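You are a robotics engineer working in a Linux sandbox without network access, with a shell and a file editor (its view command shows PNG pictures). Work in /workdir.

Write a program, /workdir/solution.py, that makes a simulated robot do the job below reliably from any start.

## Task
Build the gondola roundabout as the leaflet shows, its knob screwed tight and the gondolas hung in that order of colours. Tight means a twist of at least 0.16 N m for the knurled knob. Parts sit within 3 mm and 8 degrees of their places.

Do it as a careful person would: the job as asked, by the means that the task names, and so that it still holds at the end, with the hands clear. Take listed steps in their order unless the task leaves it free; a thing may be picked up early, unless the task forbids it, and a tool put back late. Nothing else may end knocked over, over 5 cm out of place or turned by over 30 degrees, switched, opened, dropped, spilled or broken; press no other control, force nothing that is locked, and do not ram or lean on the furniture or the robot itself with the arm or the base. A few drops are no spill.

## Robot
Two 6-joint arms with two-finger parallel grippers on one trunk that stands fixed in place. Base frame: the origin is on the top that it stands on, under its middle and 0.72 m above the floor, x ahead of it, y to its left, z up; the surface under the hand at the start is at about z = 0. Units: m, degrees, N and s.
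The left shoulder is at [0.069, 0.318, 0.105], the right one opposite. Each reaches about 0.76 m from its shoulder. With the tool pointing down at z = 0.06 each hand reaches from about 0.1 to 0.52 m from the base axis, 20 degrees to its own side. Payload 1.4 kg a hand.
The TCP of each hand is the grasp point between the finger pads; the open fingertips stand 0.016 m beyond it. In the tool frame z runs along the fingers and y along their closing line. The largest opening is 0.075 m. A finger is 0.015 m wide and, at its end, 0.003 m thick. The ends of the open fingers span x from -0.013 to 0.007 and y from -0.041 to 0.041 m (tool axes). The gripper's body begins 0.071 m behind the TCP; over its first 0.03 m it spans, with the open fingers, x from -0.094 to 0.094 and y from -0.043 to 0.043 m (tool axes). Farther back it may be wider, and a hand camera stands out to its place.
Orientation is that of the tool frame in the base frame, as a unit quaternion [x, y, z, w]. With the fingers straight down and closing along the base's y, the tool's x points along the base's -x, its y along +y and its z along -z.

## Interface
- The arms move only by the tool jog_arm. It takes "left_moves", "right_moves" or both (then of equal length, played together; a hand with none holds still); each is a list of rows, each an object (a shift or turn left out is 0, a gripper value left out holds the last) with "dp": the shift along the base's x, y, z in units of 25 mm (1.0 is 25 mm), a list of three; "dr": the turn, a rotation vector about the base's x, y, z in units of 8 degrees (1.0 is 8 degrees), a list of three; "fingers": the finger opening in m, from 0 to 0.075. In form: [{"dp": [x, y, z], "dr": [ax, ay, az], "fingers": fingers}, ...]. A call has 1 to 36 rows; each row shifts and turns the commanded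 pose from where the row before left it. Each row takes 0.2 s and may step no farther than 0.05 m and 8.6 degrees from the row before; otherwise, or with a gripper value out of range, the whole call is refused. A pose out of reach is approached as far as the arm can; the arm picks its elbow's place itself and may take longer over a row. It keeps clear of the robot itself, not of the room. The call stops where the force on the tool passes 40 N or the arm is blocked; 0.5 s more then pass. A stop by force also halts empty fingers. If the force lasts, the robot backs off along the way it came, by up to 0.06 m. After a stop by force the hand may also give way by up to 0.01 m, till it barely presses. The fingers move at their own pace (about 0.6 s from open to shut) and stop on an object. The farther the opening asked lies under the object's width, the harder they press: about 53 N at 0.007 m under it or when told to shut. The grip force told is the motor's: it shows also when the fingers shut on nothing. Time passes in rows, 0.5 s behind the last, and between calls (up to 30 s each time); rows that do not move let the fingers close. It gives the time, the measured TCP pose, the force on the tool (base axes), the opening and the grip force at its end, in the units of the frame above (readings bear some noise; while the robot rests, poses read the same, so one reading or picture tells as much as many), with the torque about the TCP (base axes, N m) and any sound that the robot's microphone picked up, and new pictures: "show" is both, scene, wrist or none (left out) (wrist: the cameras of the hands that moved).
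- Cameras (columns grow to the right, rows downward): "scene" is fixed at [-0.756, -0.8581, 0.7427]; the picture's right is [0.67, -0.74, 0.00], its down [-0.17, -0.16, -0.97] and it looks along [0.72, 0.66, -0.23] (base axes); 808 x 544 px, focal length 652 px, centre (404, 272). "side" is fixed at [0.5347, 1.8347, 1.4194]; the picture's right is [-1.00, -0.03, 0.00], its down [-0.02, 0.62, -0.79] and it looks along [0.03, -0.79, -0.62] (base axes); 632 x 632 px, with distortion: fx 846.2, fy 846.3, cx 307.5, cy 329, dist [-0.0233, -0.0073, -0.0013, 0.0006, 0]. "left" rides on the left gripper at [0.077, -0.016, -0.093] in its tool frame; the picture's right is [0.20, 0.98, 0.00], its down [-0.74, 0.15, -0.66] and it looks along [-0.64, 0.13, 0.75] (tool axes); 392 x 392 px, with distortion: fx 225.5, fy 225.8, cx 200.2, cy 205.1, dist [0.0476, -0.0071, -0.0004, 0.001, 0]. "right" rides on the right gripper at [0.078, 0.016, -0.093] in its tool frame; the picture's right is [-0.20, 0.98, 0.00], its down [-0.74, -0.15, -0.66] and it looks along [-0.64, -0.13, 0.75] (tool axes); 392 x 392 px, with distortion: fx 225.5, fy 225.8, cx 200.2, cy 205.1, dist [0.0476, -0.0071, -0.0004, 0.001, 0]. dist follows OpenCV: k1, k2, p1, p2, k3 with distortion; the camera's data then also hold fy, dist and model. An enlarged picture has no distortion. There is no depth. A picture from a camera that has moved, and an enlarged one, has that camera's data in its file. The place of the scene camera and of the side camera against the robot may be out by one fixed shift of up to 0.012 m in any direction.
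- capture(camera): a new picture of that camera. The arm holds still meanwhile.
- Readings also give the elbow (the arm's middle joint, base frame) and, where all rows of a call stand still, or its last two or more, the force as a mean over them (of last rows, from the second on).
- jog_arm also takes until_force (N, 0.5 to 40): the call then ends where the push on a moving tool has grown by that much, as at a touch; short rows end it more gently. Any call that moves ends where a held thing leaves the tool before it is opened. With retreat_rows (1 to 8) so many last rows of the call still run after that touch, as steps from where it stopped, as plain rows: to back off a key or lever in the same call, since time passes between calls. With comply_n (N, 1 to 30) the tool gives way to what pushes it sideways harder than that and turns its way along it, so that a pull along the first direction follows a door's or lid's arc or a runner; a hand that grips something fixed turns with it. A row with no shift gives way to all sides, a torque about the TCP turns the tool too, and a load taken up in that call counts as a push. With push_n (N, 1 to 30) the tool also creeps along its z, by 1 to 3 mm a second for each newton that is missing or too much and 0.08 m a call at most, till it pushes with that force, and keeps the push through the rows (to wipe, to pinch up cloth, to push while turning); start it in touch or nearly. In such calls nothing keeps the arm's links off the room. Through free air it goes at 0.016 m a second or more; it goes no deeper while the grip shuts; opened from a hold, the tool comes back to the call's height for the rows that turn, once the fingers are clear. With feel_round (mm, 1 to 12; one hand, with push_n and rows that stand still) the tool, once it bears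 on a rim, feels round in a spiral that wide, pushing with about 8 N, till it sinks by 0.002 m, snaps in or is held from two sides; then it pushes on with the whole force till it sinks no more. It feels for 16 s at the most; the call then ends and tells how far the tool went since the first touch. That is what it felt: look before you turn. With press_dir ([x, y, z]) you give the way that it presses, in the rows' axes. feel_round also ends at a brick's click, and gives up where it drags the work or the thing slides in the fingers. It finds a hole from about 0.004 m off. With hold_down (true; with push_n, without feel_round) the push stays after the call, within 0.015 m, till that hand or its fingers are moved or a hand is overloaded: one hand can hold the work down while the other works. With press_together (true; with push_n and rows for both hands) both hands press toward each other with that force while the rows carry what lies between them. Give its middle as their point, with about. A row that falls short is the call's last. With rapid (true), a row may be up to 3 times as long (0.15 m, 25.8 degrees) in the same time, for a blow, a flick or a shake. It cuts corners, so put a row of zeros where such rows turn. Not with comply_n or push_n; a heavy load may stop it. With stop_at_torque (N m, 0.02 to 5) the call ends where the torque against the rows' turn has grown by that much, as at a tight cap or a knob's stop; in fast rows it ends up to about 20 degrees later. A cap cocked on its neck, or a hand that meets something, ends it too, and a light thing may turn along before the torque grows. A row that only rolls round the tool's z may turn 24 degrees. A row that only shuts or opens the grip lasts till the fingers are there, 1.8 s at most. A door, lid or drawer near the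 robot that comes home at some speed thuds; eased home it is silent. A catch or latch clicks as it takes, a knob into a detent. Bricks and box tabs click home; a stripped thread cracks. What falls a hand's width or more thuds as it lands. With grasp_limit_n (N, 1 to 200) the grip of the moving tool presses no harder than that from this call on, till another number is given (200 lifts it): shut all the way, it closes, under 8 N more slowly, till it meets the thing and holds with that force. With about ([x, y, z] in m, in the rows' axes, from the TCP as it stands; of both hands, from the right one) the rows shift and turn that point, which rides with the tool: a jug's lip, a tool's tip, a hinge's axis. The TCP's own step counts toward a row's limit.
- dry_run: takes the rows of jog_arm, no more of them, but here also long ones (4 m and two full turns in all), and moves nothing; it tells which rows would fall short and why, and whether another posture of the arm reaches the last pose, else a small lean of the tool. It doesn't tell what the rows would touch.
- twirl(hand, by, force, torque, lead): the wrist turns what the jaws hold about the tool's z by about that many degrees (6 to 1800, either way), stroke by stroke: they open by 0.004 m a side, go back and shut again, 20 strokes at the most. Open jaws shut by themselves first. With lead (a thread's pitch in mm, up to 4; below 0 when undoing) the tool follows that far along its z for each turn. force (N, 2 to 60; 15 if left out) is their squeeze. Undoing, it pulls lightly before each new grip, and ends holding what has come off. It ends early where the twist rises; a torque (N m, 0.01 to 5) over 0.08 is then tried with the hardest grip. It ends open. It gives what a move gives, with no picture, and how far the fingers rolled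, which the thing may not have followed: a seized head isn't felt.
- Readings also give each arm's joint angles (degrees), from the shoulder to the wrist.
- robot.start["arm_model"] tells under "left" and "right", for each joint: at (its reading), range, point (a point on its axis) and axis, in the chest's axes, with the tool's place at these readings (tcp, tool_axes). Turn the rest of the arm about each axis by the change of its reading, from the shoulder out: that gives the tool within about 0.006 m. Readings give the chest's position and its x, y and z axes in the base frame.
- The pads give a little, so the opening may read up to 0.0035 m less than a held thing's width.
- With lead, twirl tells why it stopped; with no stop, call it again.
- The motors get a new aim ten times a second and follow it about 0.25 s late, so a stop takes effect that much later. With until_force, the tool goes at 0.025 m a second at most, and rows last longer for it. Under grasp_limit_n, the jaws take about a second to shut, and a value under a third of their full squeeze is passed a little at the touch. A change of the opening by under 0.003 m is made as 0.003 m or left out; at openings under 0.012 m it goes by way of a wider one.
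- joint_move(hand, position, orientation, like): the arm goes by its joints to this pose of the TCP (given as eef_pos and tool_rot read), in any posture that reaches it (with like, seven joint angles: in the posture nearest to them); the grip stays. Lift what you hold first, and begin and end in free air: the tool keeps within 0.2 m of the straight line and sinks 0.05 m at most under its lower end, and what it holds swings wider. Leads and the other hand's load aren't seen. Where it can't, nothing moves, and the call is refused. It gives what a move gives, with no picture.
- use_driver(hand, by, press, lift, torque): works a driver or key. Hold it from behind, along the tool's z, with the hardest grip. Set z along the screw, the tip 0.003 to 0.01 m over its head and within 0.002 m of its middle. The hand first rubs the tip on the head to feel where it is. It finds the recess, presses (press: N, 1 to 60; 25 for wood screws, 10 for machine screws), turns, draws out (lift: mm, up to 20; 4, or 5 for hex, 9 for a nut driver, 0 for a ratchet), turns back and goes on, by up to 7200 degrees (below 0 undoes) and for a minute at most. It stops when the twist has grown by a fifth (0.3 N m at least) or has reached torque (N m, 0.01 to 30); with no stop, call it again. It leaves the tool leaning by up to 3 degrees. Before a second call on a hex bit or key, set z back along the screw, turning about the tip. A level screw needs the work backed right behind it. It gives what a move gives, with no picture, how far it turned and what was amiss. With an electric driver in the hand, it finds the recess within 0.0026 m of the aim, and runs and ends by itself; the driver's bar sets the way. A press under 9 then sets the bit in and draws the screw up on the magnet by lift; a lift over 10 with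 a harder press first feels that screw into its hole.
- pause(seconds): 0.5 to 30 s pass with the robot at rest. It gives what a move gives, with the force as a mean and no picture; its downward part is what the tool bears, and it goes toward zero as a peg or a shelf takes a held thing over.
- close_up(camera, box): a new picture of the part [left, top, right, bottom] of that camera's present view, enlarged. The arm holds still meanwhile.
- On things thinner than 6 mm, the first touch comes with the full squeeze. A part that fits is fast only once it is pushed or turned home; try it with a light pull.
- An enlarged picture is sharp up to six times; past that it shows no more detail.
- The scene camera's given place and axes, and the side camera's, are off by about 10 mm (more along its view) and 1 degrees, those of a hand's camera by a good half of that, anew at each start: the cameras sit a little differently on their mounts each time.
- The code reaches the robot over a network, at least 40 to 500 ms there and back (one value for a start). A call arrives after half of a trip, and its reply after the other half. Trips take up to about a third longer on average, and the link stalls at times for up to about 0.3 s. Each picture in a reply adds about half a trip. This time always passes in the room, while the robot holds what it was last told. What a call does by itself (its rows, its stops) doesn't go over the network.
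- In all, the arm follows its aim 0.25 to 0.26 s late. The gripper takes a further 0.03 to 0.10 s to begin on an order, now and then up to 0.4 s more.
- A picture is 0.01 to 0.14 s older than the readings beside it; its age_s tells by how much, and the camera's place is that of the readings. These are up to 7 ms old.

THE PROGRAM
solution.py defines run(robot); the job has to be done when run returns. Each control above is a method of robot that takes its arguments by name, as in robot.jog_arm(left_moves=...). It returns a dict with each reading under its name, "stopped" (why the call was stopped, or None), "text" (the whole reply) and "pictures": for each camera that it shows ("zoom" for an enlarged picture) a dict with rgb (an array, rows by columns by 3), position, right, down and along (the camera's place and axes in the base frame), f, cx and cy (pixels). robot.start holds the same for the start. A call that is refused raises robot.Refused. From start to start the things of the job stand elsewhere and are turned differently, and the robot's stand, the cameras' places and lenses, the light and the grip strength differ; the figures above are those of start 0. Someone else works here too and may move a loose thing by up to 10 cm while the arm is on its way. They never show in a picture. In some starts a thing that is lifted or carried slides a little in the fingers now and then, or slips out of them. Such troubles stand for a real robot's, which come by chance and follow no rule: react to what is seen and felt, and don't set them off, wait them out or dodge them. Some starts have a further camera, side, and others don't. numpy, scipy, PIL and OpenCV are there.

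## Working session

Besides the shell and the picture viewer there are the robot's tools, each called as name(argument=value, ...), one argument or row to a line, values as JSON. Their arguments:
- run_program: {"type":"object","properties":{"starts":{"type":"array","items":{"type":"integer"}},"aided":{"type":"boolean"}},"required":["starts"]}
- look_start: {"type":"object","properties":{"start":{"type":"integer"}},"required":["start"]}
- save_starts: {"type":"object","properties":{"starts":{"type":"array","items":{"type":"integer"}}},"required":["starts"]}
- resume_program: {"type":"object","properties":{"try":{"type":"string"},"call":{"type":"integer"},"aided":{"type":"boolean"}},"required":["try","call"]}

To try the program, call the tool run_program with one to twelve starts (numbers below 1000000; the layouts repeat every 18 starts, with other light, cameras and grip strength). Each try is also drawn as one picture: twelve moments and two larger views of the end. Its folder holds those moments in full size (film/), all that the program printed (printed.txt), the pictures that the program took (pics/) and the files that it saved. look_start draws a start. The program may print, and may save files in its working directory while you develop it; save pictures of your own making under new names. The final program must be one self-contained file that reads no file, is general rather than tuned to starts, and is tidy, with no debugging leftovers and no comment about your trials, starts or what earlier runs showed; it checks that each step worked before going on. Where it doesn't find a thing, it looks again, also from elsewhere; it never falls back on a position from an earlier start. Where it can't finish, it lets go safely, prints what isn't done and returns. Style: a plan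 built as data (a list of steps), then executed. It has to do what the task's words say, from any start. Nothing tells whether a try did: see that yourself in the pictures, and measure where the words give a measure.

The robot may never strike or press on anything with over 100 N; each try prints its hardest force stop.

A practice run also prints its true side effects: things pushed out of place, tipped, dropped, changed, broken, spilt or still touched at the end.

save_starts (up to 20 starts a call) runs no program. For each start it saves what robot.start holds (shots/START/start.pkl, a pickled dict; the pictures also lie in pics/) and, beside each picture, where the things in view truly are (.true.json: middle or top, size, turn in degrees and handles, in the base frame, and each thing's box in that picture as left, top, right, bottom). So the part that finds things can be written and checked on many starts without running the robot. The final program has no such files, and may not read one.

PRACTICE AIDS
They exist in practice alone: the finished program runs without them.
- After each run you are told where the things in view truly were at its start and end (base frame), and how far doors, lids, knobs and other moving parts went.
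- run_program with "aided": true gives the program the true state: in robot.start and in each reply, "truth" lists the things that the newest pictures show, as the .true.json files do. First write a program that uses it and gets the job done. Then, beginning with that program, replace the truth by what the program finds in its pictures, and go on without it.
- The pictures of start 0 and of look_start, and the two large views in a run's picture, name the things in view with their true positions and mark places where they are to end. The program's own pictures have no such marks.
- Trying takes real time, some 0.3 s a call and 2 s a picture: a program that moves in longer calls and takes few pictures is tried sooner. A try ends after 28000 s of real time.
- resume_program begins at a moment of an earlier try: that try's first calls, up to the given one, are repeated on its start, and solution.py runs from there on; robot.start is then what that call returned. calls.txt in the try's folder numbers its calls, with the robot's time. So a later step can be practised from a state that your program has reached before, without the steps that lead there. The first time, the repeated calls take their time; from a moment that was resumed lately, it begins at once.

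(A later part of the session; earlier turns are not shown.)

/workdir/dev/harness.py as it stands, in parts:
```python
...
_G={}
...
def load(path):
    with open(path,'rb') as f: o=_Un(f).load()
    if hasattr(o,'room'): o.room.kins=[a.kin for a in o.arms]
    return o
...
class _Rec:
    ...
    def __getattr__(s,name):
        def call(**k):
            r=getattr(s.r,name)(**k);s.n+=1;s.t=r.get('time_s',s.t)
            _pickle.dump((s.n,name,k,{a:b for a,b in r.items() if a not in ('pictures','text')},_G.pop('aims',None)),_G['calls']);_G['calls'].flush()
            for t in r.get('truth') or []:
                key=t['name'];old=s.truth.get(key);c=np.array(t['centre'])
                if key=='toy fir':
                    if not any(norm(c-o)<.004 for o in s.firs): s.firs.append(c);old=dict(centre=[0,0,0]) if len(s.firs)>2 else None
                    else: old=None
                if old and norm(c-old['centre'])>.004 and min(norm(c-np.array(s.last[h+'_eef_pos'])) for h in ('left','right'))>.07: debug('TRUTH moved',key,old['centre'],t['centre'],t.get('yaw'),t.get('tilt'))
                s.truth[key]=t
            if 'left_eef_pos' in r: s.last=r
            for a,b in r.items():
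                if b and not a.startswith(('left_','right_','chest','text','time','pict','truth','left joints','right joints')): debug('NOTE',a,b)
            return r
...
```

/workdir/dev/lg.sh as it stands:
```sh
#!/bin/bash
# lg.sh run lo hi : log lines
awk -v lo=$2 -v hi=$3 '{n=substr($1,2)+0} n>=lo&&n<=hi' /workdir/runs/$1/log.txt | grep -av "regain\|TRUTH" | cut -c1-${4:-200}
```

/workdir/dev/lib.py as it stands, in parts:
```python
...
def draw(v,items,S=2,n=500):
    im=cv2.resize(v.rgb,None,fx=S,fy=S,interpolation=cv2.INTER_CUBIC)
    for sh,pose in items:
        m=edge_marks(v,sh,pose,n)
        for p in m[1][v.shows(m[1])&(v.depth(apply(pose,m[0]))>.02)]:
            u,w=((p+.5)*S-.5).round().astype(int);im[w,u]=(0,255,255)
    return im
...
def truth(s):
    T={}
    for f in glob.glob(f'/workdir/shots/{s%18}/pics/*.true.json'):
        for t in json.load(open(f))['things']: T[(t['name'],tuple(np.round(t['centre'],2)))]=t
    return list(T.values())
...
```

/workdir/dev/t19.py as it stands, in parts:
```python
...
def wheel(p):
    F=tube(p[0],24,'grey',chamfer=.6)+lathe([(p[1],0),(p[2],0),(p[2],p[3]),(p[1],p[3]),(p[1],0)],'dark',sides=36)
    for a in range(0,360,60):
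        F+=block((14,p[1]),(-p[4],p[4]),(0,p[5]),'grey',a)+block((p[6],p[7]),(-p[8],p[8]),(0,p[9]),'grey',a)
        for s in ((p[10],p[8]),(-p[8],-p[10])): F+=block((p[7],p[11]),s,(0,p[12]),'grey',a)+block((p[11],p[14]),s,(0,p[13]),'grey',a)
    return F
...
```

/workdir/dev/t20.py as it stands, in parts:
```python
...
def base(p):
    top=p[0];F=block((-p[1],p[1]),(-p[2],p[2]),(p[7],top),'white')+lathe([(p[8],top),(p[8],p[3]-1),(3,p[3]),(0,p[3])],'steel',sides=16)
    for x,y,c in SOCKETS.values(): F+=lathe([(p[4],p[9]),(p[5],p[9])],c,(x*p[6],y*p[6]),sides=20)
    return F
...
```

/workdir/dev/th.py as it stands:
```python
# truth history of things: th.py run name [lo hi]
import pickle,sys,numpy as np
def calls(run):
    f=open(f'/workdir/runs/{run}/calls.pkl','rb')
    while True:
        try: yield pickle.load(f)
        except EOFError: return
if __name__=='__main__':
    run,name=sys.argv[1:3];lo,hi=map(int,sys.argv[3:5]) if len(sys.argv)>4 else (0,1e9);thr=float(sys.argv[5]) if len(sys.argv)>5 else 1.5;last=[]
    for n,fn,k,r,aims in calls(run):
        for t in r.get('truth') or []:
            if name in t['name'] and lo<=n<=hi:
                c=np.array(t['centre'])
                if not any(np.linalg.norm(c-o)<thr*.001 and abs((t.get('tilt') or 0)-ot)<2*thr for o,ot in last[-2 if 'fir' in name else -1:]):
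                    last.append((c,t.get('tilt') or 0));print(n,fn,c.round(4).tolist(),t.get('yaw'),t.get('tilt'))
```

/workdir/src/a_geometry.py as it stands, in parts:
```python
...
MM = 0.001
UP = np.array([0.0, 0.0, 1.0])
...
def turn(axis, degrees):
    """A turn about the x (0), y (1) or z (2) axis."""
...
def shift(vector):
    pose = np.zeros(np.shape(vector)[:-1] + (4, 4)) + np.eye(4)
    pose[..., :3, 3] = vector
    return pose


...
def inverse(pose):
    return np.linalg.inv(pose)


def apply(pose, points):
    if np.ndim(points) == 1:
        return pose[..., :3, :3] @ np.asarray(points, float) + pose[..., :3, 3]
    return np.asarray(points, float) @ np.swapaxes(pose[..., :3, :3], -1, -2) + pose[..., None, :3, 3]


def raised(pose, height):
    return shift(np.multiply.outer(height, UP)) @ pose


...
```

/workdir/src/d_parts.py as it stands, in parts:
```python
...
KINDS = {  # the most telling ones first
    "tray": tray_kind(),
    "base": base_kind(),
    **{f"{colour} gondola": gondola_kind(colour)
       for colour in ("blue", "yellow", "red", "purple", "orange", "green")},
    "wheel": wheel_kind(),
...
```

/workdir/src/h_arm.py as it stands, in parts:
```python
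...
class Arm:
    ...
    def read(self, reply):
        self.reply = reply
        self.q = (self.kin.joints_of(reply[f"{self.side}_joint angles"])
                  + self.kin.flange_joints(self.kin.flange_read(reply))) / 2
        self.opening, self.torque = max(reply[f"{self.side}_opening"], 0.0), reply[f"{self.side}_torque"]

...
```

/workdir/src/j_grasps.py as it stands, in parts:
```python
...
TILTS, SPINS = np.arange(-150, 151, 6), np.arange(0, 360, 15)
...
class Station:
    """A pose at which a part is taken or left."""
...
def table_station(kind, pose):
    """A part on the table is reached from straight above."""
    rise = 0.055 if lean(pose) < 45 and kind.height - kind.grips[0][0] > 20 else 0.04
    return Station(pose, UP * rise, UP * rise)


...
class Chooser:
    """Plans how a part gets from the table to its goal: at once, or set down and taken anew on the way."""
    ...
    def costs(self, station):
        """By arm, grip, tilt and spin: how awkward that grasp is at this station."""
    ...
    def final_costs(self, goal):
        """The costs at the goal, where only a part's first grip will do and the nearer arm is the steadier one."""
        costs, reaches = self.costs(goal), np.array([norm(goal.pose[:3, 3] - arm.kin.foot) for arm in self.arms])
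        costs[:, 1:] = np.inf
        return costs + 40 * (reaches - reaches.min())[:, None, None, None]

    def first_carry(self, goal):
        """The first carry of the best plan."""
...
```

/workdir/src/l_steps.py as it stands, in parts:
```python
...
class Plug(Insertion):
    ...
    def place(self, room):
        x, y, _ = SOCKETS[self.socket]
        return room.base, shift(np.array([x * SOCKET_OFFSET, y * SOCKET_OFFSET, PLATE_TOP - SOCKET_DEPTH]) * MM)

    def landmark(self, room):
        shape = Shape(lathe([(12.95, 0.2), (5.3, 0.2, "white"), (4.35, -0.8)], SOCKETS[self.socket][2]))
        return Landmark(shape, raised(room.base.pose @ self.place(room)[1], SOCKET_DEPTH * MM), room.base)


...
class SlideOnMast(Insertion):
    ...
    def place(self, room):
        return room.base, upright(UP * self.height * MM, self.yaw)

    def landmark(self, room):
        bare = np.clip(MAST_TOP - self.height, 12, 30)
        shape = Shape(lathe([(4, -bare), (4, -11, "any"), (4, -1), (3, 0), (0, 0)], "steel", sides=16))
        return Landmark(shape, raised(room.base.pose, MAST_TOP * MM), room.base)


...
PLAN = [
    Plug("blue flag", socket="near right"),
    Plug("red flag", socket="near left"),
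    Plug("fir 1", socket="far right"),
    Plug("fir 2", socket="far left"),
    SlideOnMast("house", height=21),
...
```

```bash
cd /workdir && sed -i "s/'left joints','right joints'/'head'/" dev/harness.py && sed -i 's/regain\\|TRUTH/regain\\|TRUTH\\|NOTE head/' dev/lg.sh && cat > dev/t34.py <<'E'
from th import *
import re,glob
for run in sys.argv[1:]:
    L=open(f'/workdir/runs/{run}/log.txt').read().split("===== StartOnThread")
    if len(L)<2: continue
    m=re.search(r'\[(\d+) [^\n]*entered ([^\n]*)',L[-1]);n0=int(m.group(1));print(run,n0,m.group(2))
    for n,fn,k,r,aims in calls(run):
        if n in (n0-3,n0-2,n0+1,n0+2,n0+4):
            print('   ',n,fn[:3],r.get('left_opening'),r.get('left_torque'),*[(t['name'].split()[-1],t['centre'],t.get('yaw'),t.get('tilt')) for t in r.get('truth') or [] if 'knob' in t['name'] or 'base' in t['name']])
E
python dev/t34.py 036_start{19,20,25,28,30,34}
```

```text
036_start19 586 [-0.048 -0.357 -3.685] [-0.19, -0.9, 2.22] [0.11, -0.01, -0.01]
    583 clo None None ('base', [0.26, 0.195, 0.098], -90.0, 0)
    584 jog 0.0286 [0.11, -0.01, -0.01] ('base', [0.26, 0.195, 0.098], -90.0, 0)
    587 jog 0.0286 [-0.31, 0.13, -0.03] ('base', [0.26, 0.195, 0.098], -90.0, 0)
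    588 jog 0.0286 [0.01, 0.48, 0.07] ('base', [0.26, 0.195, 0.098], -90.0, 0)
    590 jog 0.0395 [0.0, -0.03, -0.05] ('base', [0.26, 0.195, 0.098], -90.0, 0)
036_start20 882 [-0.273  0.741 -2.913] [0.25, -0.73, 2.19] [0.39, -0.17, 0.04]
    879 clo None None ('base', [0.36, 0.145, 0.098], -90.0, 0)
    880 jog 0.0285 [0.39, -0.17, 0.04] ('base', [0.36, 0.145, 0.098], -90.0, 0)
    883 jog 0.0285 [0.3, -0.23, -0.07] ('base', [0.36, 0.145, 0.098], -90.0, 0)
    884 jog 0.0282 [0.06, 0.16, 0.04] ('base', [0.36, 0.145, 0.098], -90.0, 0)
    886 jog 0.0391 [0.0, 0.01, -0.02] ('base', [0.36, 0.145, 0.098], -90.0, 0)
036_start25 944 [-0.214 -0.653 -3.524] [1.54, 1.09, 2.8] [-0.26, 0.28, -0.03]
    941 clo None None ('base', [0.36, 0.145, 0.098], -90.0, 0)
    942 jog 0.0275 [-0.26, 0.28, -0.03] ('base', [0.36, 0.145, 0.098], -90.0, 0)
    945 jog 0.0275 [-0.63, 0.52, -0.01] ('base', [0.36, 0.145, 0.098], -90.0, 0)
    946 jog 0.0279 [-0.09, 0.47, 0.02] ('base', [0.36, 0.145, 0.098], -90.0, 0)
    948 jog 0.0388 [-0.01, -0.01, -0.02] ('base', [0.36, 0.145, 0.098], -90.0, 0)
036_start28 708 [ 0.357  0.689 -2.634] [-0.63, -3.19, 3.09] [0.68, 0.01, 0.03]
    705 clo None None ('base', [0.36, 0.195, 0.098], -90.0, 0)
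    706 jog 0.0292 [0.68, 0.01, 0.03] ('base', [0.359, 0.195, 0.098], -90.0, 0)
    709 jog 0.0292 [0.42, -0.36, 0.01] ('base', [0.359, 0.194, 0.098], -90.0, 0)
    710 jog 0.0292 [-0.05, -0.63, 0.03] ('base', [0.36, 0.194, 0.098], -90.0, 0)
    712 jog 0.0401 [-0.04, -0.03, -0.02] ('base', [0.359, 0.194, 0.098], -90.0, 0)
036_start30 602 [ 0.033 -0.163 -2.84 ] [-0.57, -1.14, 2.45] [0.13, 0.01, 0.02]
    599 clo None None ('base', [0.31, 0.145, 0.098], -90.0, 0)
    600 jog 0.0282 [0.13, 0.01, 0.02] ('base', [0.31, 0.145, 0.098], -90.0, 0)
    603 jog 0.0278 [-0.05, 0.0, -0.02] ('base', [0.31, 0.145, 0.098], -90.0, 0)
    604 jog 0.0275 [0.08, 0.35, 0.06] ('base', [0.31, 0.145, 0.098], -90.0, 0)
    606 jog 0.0386 [0.0, -0.04, -0.02] ('base', [0.31, 0.145, 0.098], -90.0, 0)
036_start34 640 [ 0.06   0.231 -3.758] [-0.28, -0.92, 3.54] [0.18, 0.19, 0.03]
    637 clo None None ('base', [0.31, 0.345, 0.098], -90.0, 0)
    638 jog 0.0287 [0.18, 0.19, 0.03] ('base', [0.31, 0.345, 0.098], -90.0, 0)
    641 jog 0.0287 [0.25, 0.2, 0.0] ('base', [0.31, 0.345, 0.098], -90.0, 0)
    642 jog 0.0288 [-0.06, 0.09, 0.06] ('base', [0.31, 0.345, 0.098], -90.0, 0)
    644 jog 0.0398 [-0.01, -0.01, -0.03] ('base', [0.31, 0.345, 0.098], -90.0, 0)
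```

```bash
cd /workdir && dev/lg.sh 036_start25 460 900 170 | grep -av "stock\|  miss\|down\|gripped" | head -60
```

```text
[460 t907 c85] sight ring 0.809 0.878 0.895 1.067 [0.27, -0.84, -0.1] mm [0.12, 0.1, -0.0] deg
[460 t907 c85] inspect ring 0.845 0.159
[460 t907 c85] ===== SlideOnMast(name='wheel', height=142, yaw=-90) 0
[460 t907 c88] carry wheel right grip 0 tilt 18 cost 7.664 0.839 (array([ 0.16, -0.08,  0.  ]), array([0., 0., 1.]))
[464 t917 c88] sight wheel 0.699 0.711 0.976 0.922 [1.12, -0.65, -0.58] mm [-0.1, -0.3, -0.04] deg
[475 t941 c89] carry wheel left grip 0 tilt 42 cost 1.985 0.847 goal
[482 t955 c89] sight wheel 0.2 0.224 0.854 0.805 [2.51, -5.62, 2.14] mm [-0.27, 0.11, -0.56] deg
[482 t955 c89] TROUBLE the wheel is not where it should be
[482 t955 c89] ===== SlideOnMast(name='wheel', height=142, yaw=-90) 1
[541 t1095 c110] doubt wheel 0.241 [ 0.16  -0.084  0.006]
[550 t1130 c129] doubt wheel 0.241 [ 0.16  -0.084  0.006]
[560 t1167 c131] found wheel (np.float64(0.32), array([ 0.162, -0.081,  0.002]), np.float64(1.0))
[560 t1167 c131] carry wheel left grip 0 tilt 42 cost 1.921 0.782 goal
[566 t1184 c131] sight wheel 0.212 0.25 0.795 0.8 [-1.38, -5.08, 1.47] mm [-0.03, 0.07, -1.5] deg
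[566 t1184 c131] TROUBLE the wheel is not where it should be
[566 t1184 c131] ===== SlideOnMast(name='wheel', height=142, yaw=-90) 2
[628 t1340 c153] doubt wheel 0.299 [ 0.159 -0.084  0.008]
[638 t1381 c173] doubt wheel 0.29 [ 0.159 -0.084  0.008]
[705 t1567 c181] found wheel (np.float64(0.38), array([ 0.16 , -0.084,  0.003]), np.float64(1.0))
[705 t1567 c182] carry wheel left grip 0 tilt 42 cost 1.896 0.757 goal
[709 t1578 c182] sight wheel 0.285 0.309 0.893 0.78 [0.87, -2.05, 1.09] mm [-0.35, -0.51, -0.93] deg
[723 t1602 c183] measure [(0.19, 0.82), (0.66, 0.84)] [-1.01, -0.46, 2.99] mm [0.6, -0.39, 0.66] deg [[1.6, -0.4, -1.0], [-0.5, -1.2, 0.0]] [-0. -0.  0.]
[731 t1612 c184] measure [(0.67, 0.1), (0.66, 0.1)] [0.28, 0.1, -0.25] mm [-0.12, 0.06, -0.0] deg [[0.4, -0.1, 0.2], [0.1, 0.4, -0.2]] [-0.  0.  0.]
[731 t1612 c184] TROUBLE the wheel and its place are not both to be seen
[731 t1612 c184] ===== SlideOnMast(name='wheel', height=142, yaw=-90) 3
[800 t1797 c208] carry wheel left grip 0 tilt 42 cost 1.964 0.743 goal
[804 t1806 c208] sight wheel 0.247 0.284 0.824 0.805 [0.14, -1.32, 0.34] mm [0.02, -0.03, 0.05] deg
[804 t1806 c208] TROUBLE the wheel is not where it should be
[804 t1806 c208] ===== SlideOnMast(name='wheel', height=142, yaw=-90) 4
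[861 t1936 c214] found blue gondola (np.float64(0.67), array([0.367, 0.58 , 0.011]), np.float64(88.0))
[861 t1936 c214] carry wheel left grip 0 tilt 42 cost 1.947 0.727 goal
[865 t1947 c214] sight wheel 0.521 0.587 0.85 0.807 [0.68, -0.92, 0.78] mm [-0.24, -0.85, -0.37] deg
[876 t1967 c215] measure [(0.41, 0.53), (0.57, 0.55)] [-1.32, -0.7, 1.65] mm [0.46, 0.03, -0.08] deg [[1.7, -0.7, -1.1], [-0.9, -1.2, 0.1]] [-0.  0.  0.]
[884 t1977 c216] measure [(0.61, 0.71)] [-0.08, -0.11, -0.14] mm [-0.14, 0.1, 0.06] deg [[-0.0, 0.0, -0.0], [-0.1, -0.1, -0.3]] [0. 0. 0.]
[887 t1980 c216] measure [(0.58, 0.67)] [0.05, 0.28, -0.12] mm [-0.1, 0.03, -0.09] deg [[-0.0, -0.1, 0.2], [-0.0, 0.1, -0.2]] [-0.  0.  0.]
[887 t1980 c216] entered [-0.701  0.763 -7.774] [0.92, -0.15, 0.47] [0.0, 0.0, 0.01]
[888 t1984 c216] low [-0.97, -0.33, 0.35] mm [1.05, -0.05, 120.0] deg [0.67, -0.21, 1.51] [0.02, 0.01, 0.0]
[893 t1992 c216] sight base 0.674 0.89 0.676 0.858 [-0.93, 1.18, -0.11] mm [0.17, 0.14, 0.58] deg
[894 t1992 c217] sight wheel 0.536 0.574 0.912 0.52 [0.22, 0.1, -0.1] mm [-0.04, -0.13, -3.19] deg
[894 t1992 c217] inspect wheel 0.194 3.191
[894 t1992 c217] ===== StartOnThread(name='knob', height=174.5, yaw=0) 0
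[894 t1992 c218] carry knob right grip 0 tilt 0 cost 9.258 1.336 (array([ 0.27 , -0.04 ,  0.009]), array([0., 0., 1.]))
[899 t2006 c219] sight knob 0.877 0.91 0.951 1.185 [0.23, -2.58, 0.24] mm [-0.3, 0.12, -0.0] deg
```

```bash
cd /workdir/dev && cat mont.py && cat > t24.py <<'E'
# t24.py pkl... : draw sight / measure pickles
from lib import *
ims=[]
for p in sys.argv[1:]:
    p=glob.glob('/workdir/runs/'+p+'*.pkl');p=[x for x in p if 'step' not in x][0];o=load(p);name=p.split('/')[-1][:-4].split('_',2)[2].replace('_',' ').rstrip(' 12');sh=KINDS[name].shape
    if 'sight' in p:
        v,pose,f=o;ims.append(draw(v,[(sh,f)],1))
    else:
        views,tool,lit,mark,(found,beside,vs)=o
        for v in vs: ims.append(draw(v,[(sh,found.pose),(mark.shape,beside.pose)],1,300))
S=int(os.environ.get('S',480));ims=[cv2.resize(i,(S,S),interpolation=cv2.INTER_AREA) for i in ims];W=int(os.environ.get('W',3))
while len(ims)%W and len(ims)>W: ims.append(ims[0]*0)
cv2.imwrite('m.png',np.vstack([np.hstack(ims[i:i+W]) for i in range(0,len(ims),W)])[...,::-1])
E
python t24.py 036_start25/k0482 036_start25/k0731_m
```

```text
import sys
from PIL import Image, ImageDraw
def mont(files,out,cols=None,scale=1.0,label=True):
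    ims=[Image.open(f).convert('RGB') if isinstance(f,str) else Image.fromarray(f) for f in files]
    ims=[m.resize((int(m.width*scale),int(m.height*scale)),Image.LANCZOS) for m in ims]
    cols=cols or min(len(ims),4)
    W=max(m.width for m in ims);H=max(m.height for m in ims)
    o=Image.new('RGB',(W*cols,H*((len(ims)+cols-1)//cols)))
    for i,m in enumerate(ims):
        if label and isinstance(files[i],str): ImageDraw.Draw(m).text((3,3),files[i].split('/')[-1][:-4],fill=(255,255,0))
        o.paste(m,((i%cols)*W,(i//cols)*H))
    o.save(out)
if __name__=='__main__':
    mont(sys.argv[3:],'/workdir/dev/m.png',int(sys.argv[1]),float(sys.argv[2]))
```

View /workdir/dev/m.png

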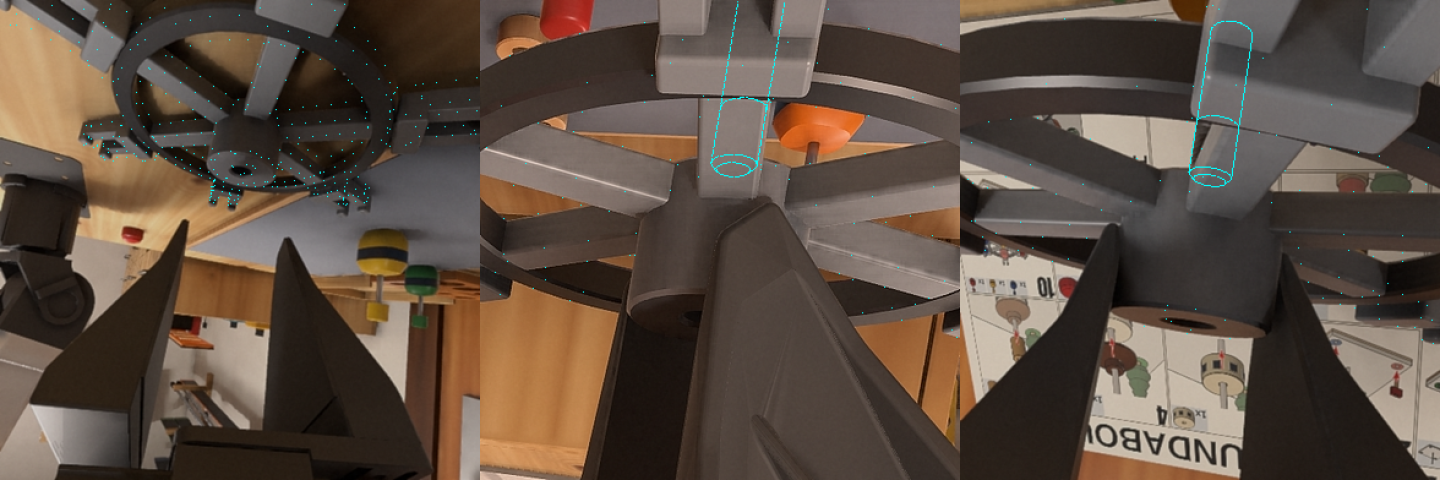

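```bash
cd /workdir && grep -a "=====\|TROUBLE" runs/036_start21/log.txt | tail -12 | head -4 | cut -c1-120; n=$(grep -a "could not be lined up" runs/036_start21/log.txt | head -1 | awk '{print substr($1,2)}'); dev/lg.sh 036_start21 $((n-75)) $((n+3)) 170 | tail -24; echo; dev/lg.sh 036_start27 715 765 170 | tail -22
```

```text
[708 t1399 c106] ===== Hang(name='blue gondola', fork=0) 0
[743 t1471 c130] ===== Hang(name='yellow gondola', fork=1) 0
[789 t1544 c139] ===== Hang(name='red gondola', fork=2) 0
[874 t1692 c189] TROUBLE the red gondola could not be lined up
[822 t1631 c176] measure [(0.58, 0.41)] [-1.13, 1.87, 0.13] mm [1.12, 1.44, -1.0] deg [[-0.7, -0.2, 0.3], [0.0, 0.1, 0.2]] [0.3 0.3 1. ]
[822 t1631 c176]   miss [ 0.447 -0.856 -0.895] 2.98
[829 t1639 c176] measure [(0.5, 0.39)] [2.37, -0.09, -0.24] mm [0.29, -2.78, 0.45] deg [[0.0, 0.0, -0.1], [0.1, 0.5, -0.1]] [-0.3 -0.5  0.1]
[829 t1639 c176]   miss [ 0.392 -0.287  0.258] 2.127
[832 t1642 c177] measure [(0.59, 0.41)] [-3.24, 0.2, -0.34] mm [-0.05, 5.94, 0.31] deg [[0.3, 0.1, -0.3], [0.1, 0.4, 0.5]] [ 0.1 -0.1  0.2]
[832 t1642 c177] entered [11.814 -0.6    1.075] [-0.71, -0.24, 0.43] [0.04, 0.0, 0.03]
[835 t1644 c179] measure [(0.54, 0.34), (0.53, 0.39)] [0.11, 1.5, -1.39] mm [-0.11, 0.96, 0.1] deg [[0.2, 0.1, -0.0], [0.5, 1.4, -1.5]] [-0.2  0.5  2.6]
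[835 t1644 c179]   miss [ 1.141 -3.769 -1.092] 2.82
[841 t1653 c182] measure [(0.54, 0.27), (0.54, 0.37)] [-0.63, 0.29, 0.22] mm [1.0, 0.31, 0.08] deg [[0.1, 0.0, 0.2], [-0.2, -0.8, -0.1]] [-0.1  0.5  4.8]
[841 t1653 c182]   miss [-0.023 -6.028 -0.205] 4.449
[848 t1662 c184] measure [(0.55, 0.28), (0.55, 0.38)] [0.82, -0.49, -0.03] mm [-0.13, -0.62, 0.35] deg [[0.4, 0.1, 0.1], [0.0, 0.3, 0.2]] [-0.   0.1  3.7]
[848 t1662 c184]   miss [-0.324 -3.672 -0.411] 3.62
[852 t1668 c187] measure [(0.55, 0.27), (0.5, 0.36)] [0.48, -3.9, -0.17] mm [0.58, -0.4, -0.28] deg [[-0.3, -0.1, -0.3], [-0.4, -4.8, -0.2]] [ 0.1 -0.3  3.2]
[852 t1668 c187]   miss [-1.44   0.57   0.579] 3.662
[856 t1674 c187] measure [(0.55, 0.36)] [0.28, 1.18, 0.18] mm [-0.51, -0.26, 0.19] deg [[-0.1, -0.0, -0.1], [0.0, 1.0, 0.1]] [-0.  -0.   0.9]
[856 t1674 c187]   miss [ 1.031 -2.834  0.262] 1.226
[861 t1678 c188] measure [(0.58, 0.34)] [-0.65, -0.0, 0.43] mm [0.12, -0.17, -0.01] deg [[0.1, 0.0, 0.1], [-0.0, 0.4, -0.1]] [-0.   0.1  1.3]
[861 t1678 c188]   miss [ 0.234 -1.857  0.024] 0.829
[864 t1680 c188] measure [(0.6, 0.32)] [0.22, 0.35, -0.48] mm [-0.06, 0.18, -0.47] deg [[0.1, 0.0, -0.0], [0.0, 0.5, -0.2]] [-0.1  0.1  2. ]
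[864 t1680 c188]   miss [-0.231 -2.685 -1.113] 2.675
[868 t1684 c189] measure [(0.64, 0.31)] [0.16, -0.22, 0.16] mm [-0.31, -0.5, 0.13] deg [[0.2, 0.0, 0.2], [-0.0, 0.4, 0.1]] [0.  0.2 1.8]
[868 t1684 c189]   miss [ 0.049 -2.937 -0.379] 1.572
[874 t1692 c189] TROUBLE the red gondola could not be lined up
[874 t1692 c189] ===== Hang(name='red gondola', fork=2) 1

[724 t1470 c120] carry blue gondola left grip 0 tilt 30 cost 3.793 0.531 goal
[730 t1487 c120] sight blue gondola 0.823 0.839 0.974 1.323 [-1.86, 0.68, -0.51] mm [-0.45, -0.32, 0.0] deg
[731 t1490 c120] down [0.18, 0.71, 2.58] mm [-0.29, -0.15, -0.24] deg
[733 t1492 c120] gripped 0.014 0.016 59.7 [-0.61, 0.25, -0.61] mm [-0.19, 0.16, -0.1] deg
[740 t1506 c123] measure [(0.69, 0.69), (0.7, 0.69)] [0.43, -1.21, -1.43] mm [1.35, 0.66, 1.83] deg [[-0.7, -0.1, -1.4], [0.3, -0.2, 0.8]] [ 0.3  0.  -0.4]
[740 t1506 c123]   miss [17.546  4.765 -1.779] 3.003
[745 t1514 c123] measure [(0.7, 0.64)] [0.21, 0.01, 0.13] mm [-0.11, -0.57, 0.12] deg [[0.1, 0.0, 0.1], [0.0, 0.1, -0.4]] [-0.3 -0.1 -0.3]
[745 t1514 c123]   miss [-0.129 -0.009 -0.548] 0.676
[748 t1516 c124] measure [(0.69, 0.58)] [0.3, -0.26, -0.19] mm [-0.02, -0.38, -0.65] deg [[-0.0, 0.1, -0.1], [-0.1, 0.0, -0.1]] [ 0.   0.  -0.1]
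[748 t1516 c124] entered [12.592  0.18  -1.766] [1.03, -1.14, 0.38] [0.03, -0.03, -0.01]
[751 t1520 c124] measure [(0.67, 0.62)] [-0.06, 0.27, 0.09] mm [-0.12, 0.14, -0.31] deg [[0.0, 0.1, -0.1], [0.2, 0.1, -0.1]] [0.  0.  0.4]
[751 t1520 c124]   miss [-0.219 -0.565 -0.429] 0.853
[754 t1522 c125] measure [(0.74, 0.59)] [-0.49, 0.41, -0.07] mm [0.17, -0.36, -0.59] deg [[-0.1, 0.3, -0.4], [-0.2, 0.2, -0.7]] [2.8 0.3 0.3]
[754 t1522 c125] low [-2.273 -1.191  3.367] [0.46, -0.58, 0.97] [0.01, 0.0, 0.02]
[760 t1534 c125] sight wheel 0.496 0.532 0.911 0.752 [-0.29, -0.21, -0.51] mm [0.15, 0.37, 0.97] deg
[761 t1534 c126] sight blue gondola 0.756 0.804 0.92 1.315 [-0.07, 9.47, 2.9] mm [6.73, -0.31, -0.14] deg
[761 t1534 c126] inspect blue gondola 4.36 6.734
[764 t1540 c126] sight wheel 0.539 0.666 0.745 0.645 [-0.5, -0.64, -0.51] mm [0.19, -0.05, 0.14] deg
[765 t1540 c126] sight blue gondola 0.734 0.844 0.826 1.008 [0.49, 9.79, 2.82] mm [6.69, -0.11, -0.06] deg
[765 t1540 c126] inspect blue gondola 5.199 6.695
[765 t1540 c127] TROUBLE the blue gondola is not in its place
[765 t1540 c127] ===== Hang(name='blue gondola', fork=0) 1
```

```bash
cd /workdir/dev && python th.py 036_start21 wheel 800 880 0.4; python - <<'E'
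from th import *
for n,fn,k,r,a in calls('036_start21'):
    if n in (822,829,830,832,833,835,836,841,848,852,856,861,864,868,874): print(n,[(t['name'].split()[0],t['centre'],t['yaw'],t['tilt']) for t in r['truth'] if 'wheel' in t['name'] or 'red gon' in t['name']])
E
S=400 W=4 python t24.py 036_start21/k0829 036_start21/k0841
```

```text
800 jog_arm [0.26, 0.195, 0.164] -31.0 3
822 [('lift', [0.26, 0.195, 0.164], -29.0, 3), ('red', [0.18, 0.242, 0.147], -44.0, 2)]
829 [('lift', [0.26, 0.195, 0.164], -29.0, 3), ('red', [0.181, 0.241, 0.147], -41.0, 2)]
830 [('lift', [0.26, 0.195, 0.164], -29.0, 3), ('red', [0.186, 0.236, 0.148], -42.0, 2)]
832 [('lift', [0.26, 0.195, 0.164], -29.0, 3), ('red', [0.186, 0.236, 0.148], -42.0, 2)]
833 [('lift', [0.26, 0.195, 0.164], -28.0, 3), ('red', [0.196, 0.23, 0.146], -42.0, 5)]
835 [('lift', [0.26, 0.195, 0.164], -28.0, 3), ('red', [0.196, 0.23, 0.146], -42.0, 5)]
836 [('lift', [0.26, 0.195, 0.164], -23.0, 3), ('red', [0.194, 0.226, 0.145], -40.0, 6)]
841 [('lift', [0.26, 0.195, 0.164], -23.0, 3), ('red', [0.195, 0.225, 0.147], -39.0, 6)]
848 [('lift', [0.26, 0.195, 0.164], -19.0, 3), ('red', [0.192, 0.218, 0.147], -35.0, 6)]
852 [('lift', [0.26, 0.195, 0.164], -15.0, 3), ('red', [0.19, 0.214, 0.148], -32.0, 5)]
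856 [('lift', [0.26, 0.195, 0.164], -15.0, 3), ('red', [0.188, 0.214, 0.148], -29.0, 5)]
861 [('lift', [0.26, 0.195, 0.164], -13.0, 3), ('red', [0.189, 0.211, 0.147], -27.0, 5)]
864 [('lift', [0.26, 0.195, 0.164], -12.0, 3), ('red', [0.188, 0.209, 0.146], -27.0, 5)]
868 [('lift', [0.26, 0.195, 0.164], -9.0, 3), ('red', [0.187, 0.207, 0.147], -24.0, 5)]
874 [('lift', [0.26, 0.195, 0.164], -7.0, 3), ('red', [0.186, 0.204, 0.147], -23.0, 4)]
```

View /workdir/dev/m.png

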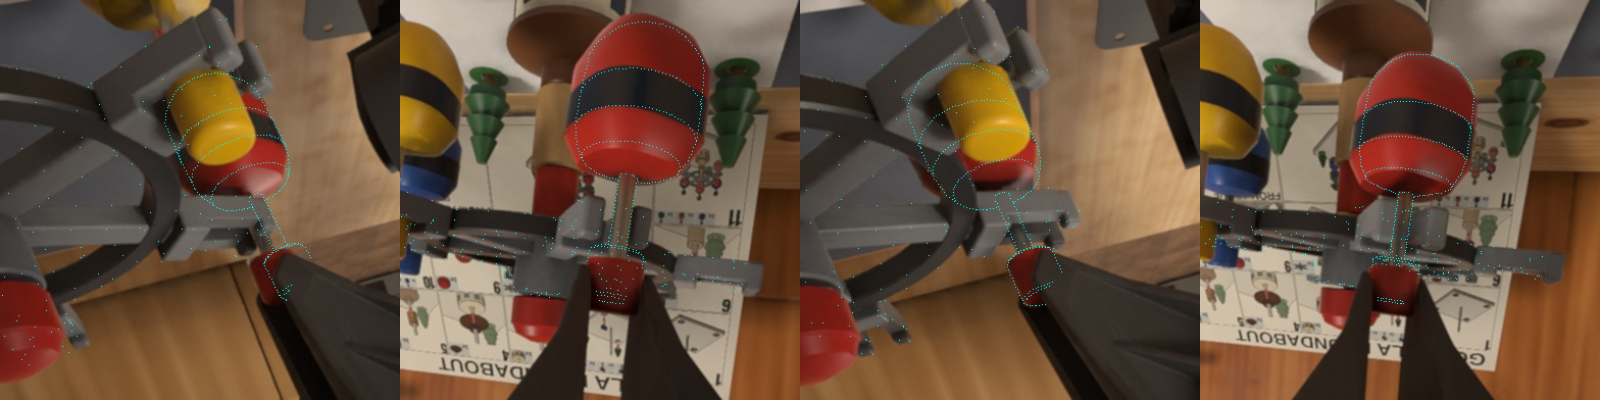

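```bash
cd /workdir && dev/lg.sh 036_start26 430 2000 170 | grep -av "stock\|  miss" | sed -n '/ring/,$p' | head -24; echo; for s in 34 30; do grep -av "NOTE head\|TRUTH\|regain" runs/036_start$s/log.txt | grep -a -B4 "TROUBLE" | cut -c1-190; done
```

```text
[436 t840 c79] sight ring 0.669 0.892 0.667 1.2 [-3.3, 1.49, -0.45] mm [-0.17, 0.34, 0.0] deg
[437 t842 c79] NOTE left hand out of reach, approached as far as the arm can row 5 (row 5: the arm would meet the robot's body; short by 0.007 m and 0.0 degrees)
[437 t842 c79] hindered None row 5 (row 5: the arm would meet the robot's body; short by 0.007 m and 0.0 degrees) 0.023
[438 t843 c79] TROUBLE the left arm was stopped: left hand out of reach, approached as far as the arm can
[438 t843 c79] ===== SlideOnMast(name='ring', height=133, yaw=0) 1
[507 t1008 c86] found ring (np.float64(0.47), array([ 0.139, -0.246,  0.   ]), np.float64(0.0))
[507 t1008 c87] carry ring left grip 0 tilt 42 cost 4.49 3.381 goal
[512 t1022 c87] sight ring 0.739 0.905 0.754 1.198 [-2.54, 0.85, -0.32] mm [-0.16, 0.21, 0.0] deg
[513 t1024 c87] NOTE left hand out of reach, approached as far as the arm can row 5 (row 5: the arm would meet the robot's body; short by 0.004 m and 0.0 degrees)
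[513 t1024 c87] hindered None row 5 (row 5: the arm would meet the robot's body; short by 0.004 m and 0.0 degrees) 0.026
[514 t1024 c87] TROUBLE the left arm was stopped: left hand out of reach, approached as far as the arm can
[514 t1024 c87] ===== SlideOnMast(name='ring', height=133, yaw=0) 2
[581 t1180 c93] carry ring left grip 0 tilt 42 cost 4.517 3.409 goal
[588 t1195 c94] sight ring 0.683 0.887 0.694 1.205 [-3.46, 1.26, -1.39] mm [0.14, -0.12, -0.0] deg
[589 t1197 c94] NOTE left hand out of reach, approached as far as the arm can row 5 (row 5: the arm would meet the robot's body; short by 0.004 m and 0.0 degrees)
[589 t1197 c94] hindered None row 5 (row 5: the arm would meet the robot's body; short by 0.004 m and 0.0 degrees) 0.018
[590 t1198 c94] down [4.14, 1.46, 5.89] mm [0.41, -0.19, 0.62] deg
[591 t1199 c94] gripped 0.0 0.026 39.8 [4.09, 1.69, 5.83] mm [0.47, -0.17, 0.67] deg
[592 t1200 c94] TROUBLE the fingers did not close on the ring
[592 t1200 c94] ===== SlideOnMast(name='ring', height=133, yaw=0) 3
[662 t1364 c103] found ring (np.float64(0.42), array([ 0.127, -0.258,  0.001]), np.float64(0.0))
[662 t1364 c107] TROUBLE no way to hold the ring was found
[662 t1364 c107] ===== SlideOnMast(name='ring', height=133, yaw=0) 4
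[725 t1521 c117] TROUBLE no way to hold the ring was found

[549 t1128 c116] ===== StartOnThread(name='knob', height=174.5, yaw=0) 0
[549 t1128 c116] carry knob left grip 0 tilt 36 cost 2.597 1.349 goal
[555 t1142 c117] NOTE left hand out of reach, approached as far as the arm can row 3 (row 3: the arm would meet the other arm; short by 0.023 m and 2.0 degrees)
[555 t1142 c117] hindered None row 3 (row 3: the arm would meet the other arm; short by 0.023 m and 2.0 degrees) 0.159
[556 t1143 c117] TROUBLE the left arm was stopped: left hand out of reach, approached as far as the arm can
[424 t838 c73] inspect short sleeve 0.315 0.19
[424 t838 c73] ===== SlideOnMast(name='ring', height=133, yaw=0) 0
[424 t838 c74] carry ring left grip 0 tilt 42 cost 2.744 1.629 goal
[432 t859 c75] sight ring 0.012 0.034 0.125 1.183 [4.55, -12.37, 4.71] mm [0.04, 0.02, 0.0] deg
[432 t859 c75] TROUBLE the ring is not where it should be
--
[858 t1750 c130] measure [(0.79, 0.45)] [0.06, 0.23, -0.47] mm [-0.34, 0.04, 0.45] deg [[-0.1, -0.0, -0.0], [-0.2, 0.2, -0.1]] [-0.  -0.1 -0.4]
[858 t1750 c130]   miss [-0.12   0.128 -0.842] 0.843
[861 t1753 c131] measure [(0.81, 0.48)] [-0.18, -0.26, 0.04] mm [-0.23, 0.41, 0.51] deg [[-0.1, -0.0, -0.0], [0.1, -0.3, -0.1]] [-0.   0.   0.1]
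[861 t1753 c131] low [-0.546  1.333 -0.044] [0.06, -1.27, 0.84] [-0.01, 0.01, 0.0]
[862 t1755 c131] TROUBLE the left arm cannot reach there
```

```bash
cd /workdir && for s in 28 31; do grep -av "NOTE head\|TRUTH\|regain" runs/036_start$s/log.txt | grep -a -B3 "slipped" | cut -c1-170;grep -a "found" runs/036_start$s/log.txt | tail -n +18| cut -c1-170; done; grep -ah NOTE runs/036_*/log.txt | grep -av "NOTE head" | cut -d' ' -f4- | cut -c1-90 | sort | uniq -c | sort -rn | head; for s in 19 20 21 25 26 27 28 30 31 34; do grep -a "=====" runs/036_start$s/log.txt | head -1 | cut -c1-22; done | xargs
```

```text
[160 t422 c60] NOTE stopped stopped in row 6 (left hand): the held thing left the tool; the commanded pose is now the measured one
[160 t422 c60] NOTE stopped in row 6 (left hand) the held thing left the tool; the commanded pose is now the measured one
[160 t422 c60] lost stopped in row 6 (left hand): the held thing left the tool; the commanded pose is now the measured one 0.0 [0.463 0.348 0.106]
[161 t423 c60] TROUBLE the blue flag slipped out of the left hand
--
[372 t813 c88] NOTE stopped stopped in row 8 (left hand): the held thing left the tool; the commanded pose is now the measured one
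[372 t813 c88] NOTE stopped in row 8 (left hand) the held thing left the tool; the commanded pose is now the measured one
[372 t813 c88] lost stopped in row 8 (left hand): the held thing left the tool; the commanded pose is now the measured one 0.0 [0.4   0.428 0.162]
[373 t814 c88] TROUBLE the house slipped out of the left hand
[226 t580 c68] found fir 2 (np.float64(0.42), array([0.451, 0.545, 0.011]), np.float64(0.0))
[226 t580 c71] found blue flag (np.float64(0.38), array([0.467, 0.351, 0.009]), np.float64(1.0))
[226 t580 c75] found red flag (np.float64(0.4), array([0.467, 0.417, 0.009]), np.float64(1.0))
[438 t965 c93] found house (np.float64(0.78), array([0.375, 0.508, 0.009]), np.float64(1.0))
[509 t984 c114] NOTE stopped stopped in row 6 (left hand): the held thing left the tool; the commanded pose is now the measured one
[509 t984 c114] NOTE stopped in row 6 (left hand) the held thing left the tool; the commanded pose is now the measured one
[509 t984 c114] lost stopped in row 6 (left hand): the held thing left the tool; the commanded pose is now the measured one 0.0 [ 0.354 -0.056  0.069]
[510 t985 c114] TROUBLE the wheel slipped out of the left hand
--
[819 t1632 c145] NOTE heard thud
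[819 t1632 c145] NOTE stopped in row 18 (left hand) the held thing left the tool; the commanded pose is now the measured one
[819 t1632 c145] lost stopped in row 18 (left hand): the held thing left the tool; the commanded pose is now the measured one 0.0 [0.379 0.047 0.224]
[820 t1632 c145] TROUBLE the blue gondola slipped out of the left hand
[569 t1121 c122] found wheel (np.float64(0.5), array([ 0.358, -0.061,  0.008]), np.float64(0.0))
[896 t1824 c157] found blue gondola (np.float64(0.53), array([0.481, 0.09 , 0.012]), np.float64(87.0))
[896 t1824 c165] TROUBLE no way to hold the blue gondola was found
[957 t1976 c179] TROUBLE no way to hold the blue gondola was found
[1022 t2145 c201] TROUBLE no way to hold the blue gondola was found
[1086 t2311 c222] TROUBLE no way to hold the blue gondola was found
     53 NOTE left hand out of reach, approached as far as the arm can row 2 (row 2: joint 4 at its
     26 NOTE stopped stopped in row 4 (left hand): the torque grew by the amount asked; the comman
     26 NOTE stopped in row 4 (left hand) the torque grew by the amount asked; the commanded pose 
     14 NOTE left hand out of reach, approached as far as the arm can row 1 (row 1: joint 5 at its
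     14 NOTE left hand out of reach, approached as far as the arm can row 1 (row 1: joint 4 at its
     14 NOTE left hand out of reach, approached as far as the arm can row 1 (row 1: joint 2, 5 at 
      7 NOTE left hand out of reach, approached as far as the arm can row 1 (row 1: joint 4, 5 at 
      4 NOTE left hand out of reach, approached as far as the arm can row 2 (row 2: joint 2, 5 at 
      3 NOTE stopped stopped in row 5 (left hand): the torque grew by the amount asked; the comman
      3 NOTE stopped in row 5 (left hand) the torque grew by the amount asked; the commanded pose 
[135 t343 c49] ===== P [139 t388 c50] ===== P [139 t343 c59] ===== P [137 t346 c50] ===== P [135 t331 c52] ===== P [131 t318 c53] ===== P [146 t383 c60] ===== P [134 t344 c48] ===== P [132 t337 c74] ===== P [147 t384 c73] ===== P
```

```bash
cd /workdir/dev
cat > t22.py <<'E'
from lib import *
import io
from lib import _G
def goals(room):
    G={}
    for step in PLAN:
        if isinstance(step,Tighten): continue
        carrier,seat=step.place(room)
        if isinstance(step,Hang):
            fork=G['wheel'][0]@turn(2,-60*step.fork);P=fork@shift(step.SEAT);G[step.name]=(P,Station(P,fork[:3,:3]@(36*step.OUT+step.LIFT),UP*.025))
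        else:
            mark=step.landmark(room);P=room.base.pose@seat;depth=mark.pose[2,3]-P[2,3];above=UP*(min(depth,.036)+.018);G[step.name]=(P,Station(raised(P,max(depth-.036,0)),above,above))
    return G
def found(s):
    S=load(f'/workdir/dev/found{s}.pkl');room=S.room;room.unseen=[]
    if room.things['fir 2'].pose is None:
        t=[t for t in truth(s) if t['tilt']==102][0];P=turn(2,{5:2,11:5}[s])@turn(1,102);room.things['fir 2'].pose=shift(np.array(t['centre'])+{5:(.013,.003,0),11:(0,0,0)}[s]-apply(P,UP*.0345))@P
    return S
def upto(s,name):
    S=found(s);G=goals(S.room)
    for n,(P,g) in G.items():
        if n==name: return S,S.room.things[n],g
        S.room.things[n].pose=P
def ranges(c):
    return ['%s g%d %s'%('LR'[a],g,' '.join('%d:%.0f'%(t,v) for t,v in zip(TILTS,c[a,g].min(-1)) if np.isfinite(v))) for a in range(2) for g in range(c.shape[1]) if np.isfinite(c[a,g]).any()]
if __name__=='__main__':
  for s in map(int,sys.argv[1:]):
    S=found(s);room=S.room;t0=time.time();out=[]
    for n,(final,goal) in goals(room).items():
        part=room.things[n];o=[];worst=0
        for i in range(4):
            _G['log']=io.StringIO()
            try:c=Chooser(room,S.arms,part).first_carry(goal)
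            except Trouble: o.append('NONE');worst=99;break
            w=_G['log'].getvalue().split(' grip ')[1].split();o.append('%s%s%s:%.0f(%.0f)'%(c.arm.side[0],'' if w[0]=='0' else 'g'+w[0]+'/',w[2],float(w[4]),float(w[5])));worst=max(worst,float(w[4]))
            if c.to is goal:break
            part.pose=c.to.pose
        part.pose=final
        if worst>7: out.append(n+' '+' '.join(o))
    print(s,'%.0fs'%(time.time()-t0),' | '.join(out),flush=True)
E
cat > t35.py <<'E'
from t22 import *
for s,n in ((1,'orange gondola'),(2,'purple gondola'),(0,'purple gondola'),(6,'red gondola'),(15,'orange gondola'),(17,'blue gondola'),(4,'red gondola'),(14,'fir 2'),(5,'fir 2'),(11,'fir 2')):
    S,p,g=upto(s,n);C=Chooser(S.room,S.arms,p);T=inverse(S.room.tray.pose)
    print(s,n,(p.middle/MM).round(),'tray',(apply(T,p.middle)/MM).round(),'axis',p.pose[:3,2].round(1))
    print('   start',ranges(C.costs(table_station(p.kind,p.pose))));print('   goal',ranges(C.final_costs(g))[:1])
E
python t35.py
```

```text
1 orange gondola [480. 350.  13.] tray [223. 154.   2.] axis [ 1.  0. -0.]
   start []
   goal ['L g0 12:4 18:3 24:3 30:3 36:4 42:5']
2 purple gondola [574. 303.  16.] tray [218. 152.   5.] axis [ 1.  -0.1 -0. ]
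   start []
   goal ['L g0 -42:7 -36:6 -30:5 -24:5 -18:5 24:5 30:4 36:4 42:4 48:4 54:5 60:5']
0 purple gondola [525. 492.  16.] tray [216. 145.   6.] axis [ 1.  -0.2 -0. ]
   start []
   goal ['L g0 18:4 24:4 30:4 36:7 42:6']
6 red gondola [600. 635.  15.] tray [229. 348.   5.] axis [ 1. -0. -0.]
   start []
   goal ['L g0 -72:7 -66:7 -60:6 -54:6 -48:5 -42:5 -36:4 -30:5 12:9 18:4 24:3 30:3 36:3 42:3 48:3 54:3 60:3 66:4 72:4']
15 orange gondola [494. 303.  16.] tray [227. 156.   5.] axis [ 1.   0.1 -0. ]
   start []
   goal ['L g0 18:4 24:4 30:3 36:7 42:5']
17 blue gondola [530. 563.  16.] tray [225. 217.   6.] axis [ 1. -0. -0.]
   start []
   goal ['L g0 36:7 42:6']
4 red gondola [542. 490.  17.] tray [224. 350.   7.] axis [ 1.  -0.1 -0. ]
   start []
   goal ['L g0 18:3 24:3 30:3 36:3 42:3 48:3 54:3 60:3 66:4']
14 fir 2 [375. 662.  13.] tray [ 16. 470.   4.] axis [ 0.   1.  -0.2]
   start ['L g0 132:2']
   goal ['L g0 -48:4 -42:3 -36:2 -30:2 -24:2 -18:2 -12:2 -6:2 0:2 6:1 12:1 18:1 24:1 30:1 36:1 42:1 48:2 54:7']
5 fir 2 [503. 327.  14.] tray [231. 127.   4.] axis [ 1.   0.  -0.2]
   start []
   goal ['L g0 -42:8 -36:2 -30:2 -24:2 -18:2 -12:2 -6:2 0:1 6:1 12:1 18:1 24:1 30:1 36:1 42:2 48:2 54:3']
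11 fir 2 [485. 567.  14.] tray [222. 376.   4.] axis [ 1.   0.1 -0.2]
   start ['L g0 120:2 126:1 132:1 138:1 144:5']
   goal ['L g0 -42:7 -36:2 -30:2 -24:2 -18:2 -12:2 -6:2 0:1 6:1 12:1 18:1 24:1 30:1 36:1 42:2 48:2 54:3']
```

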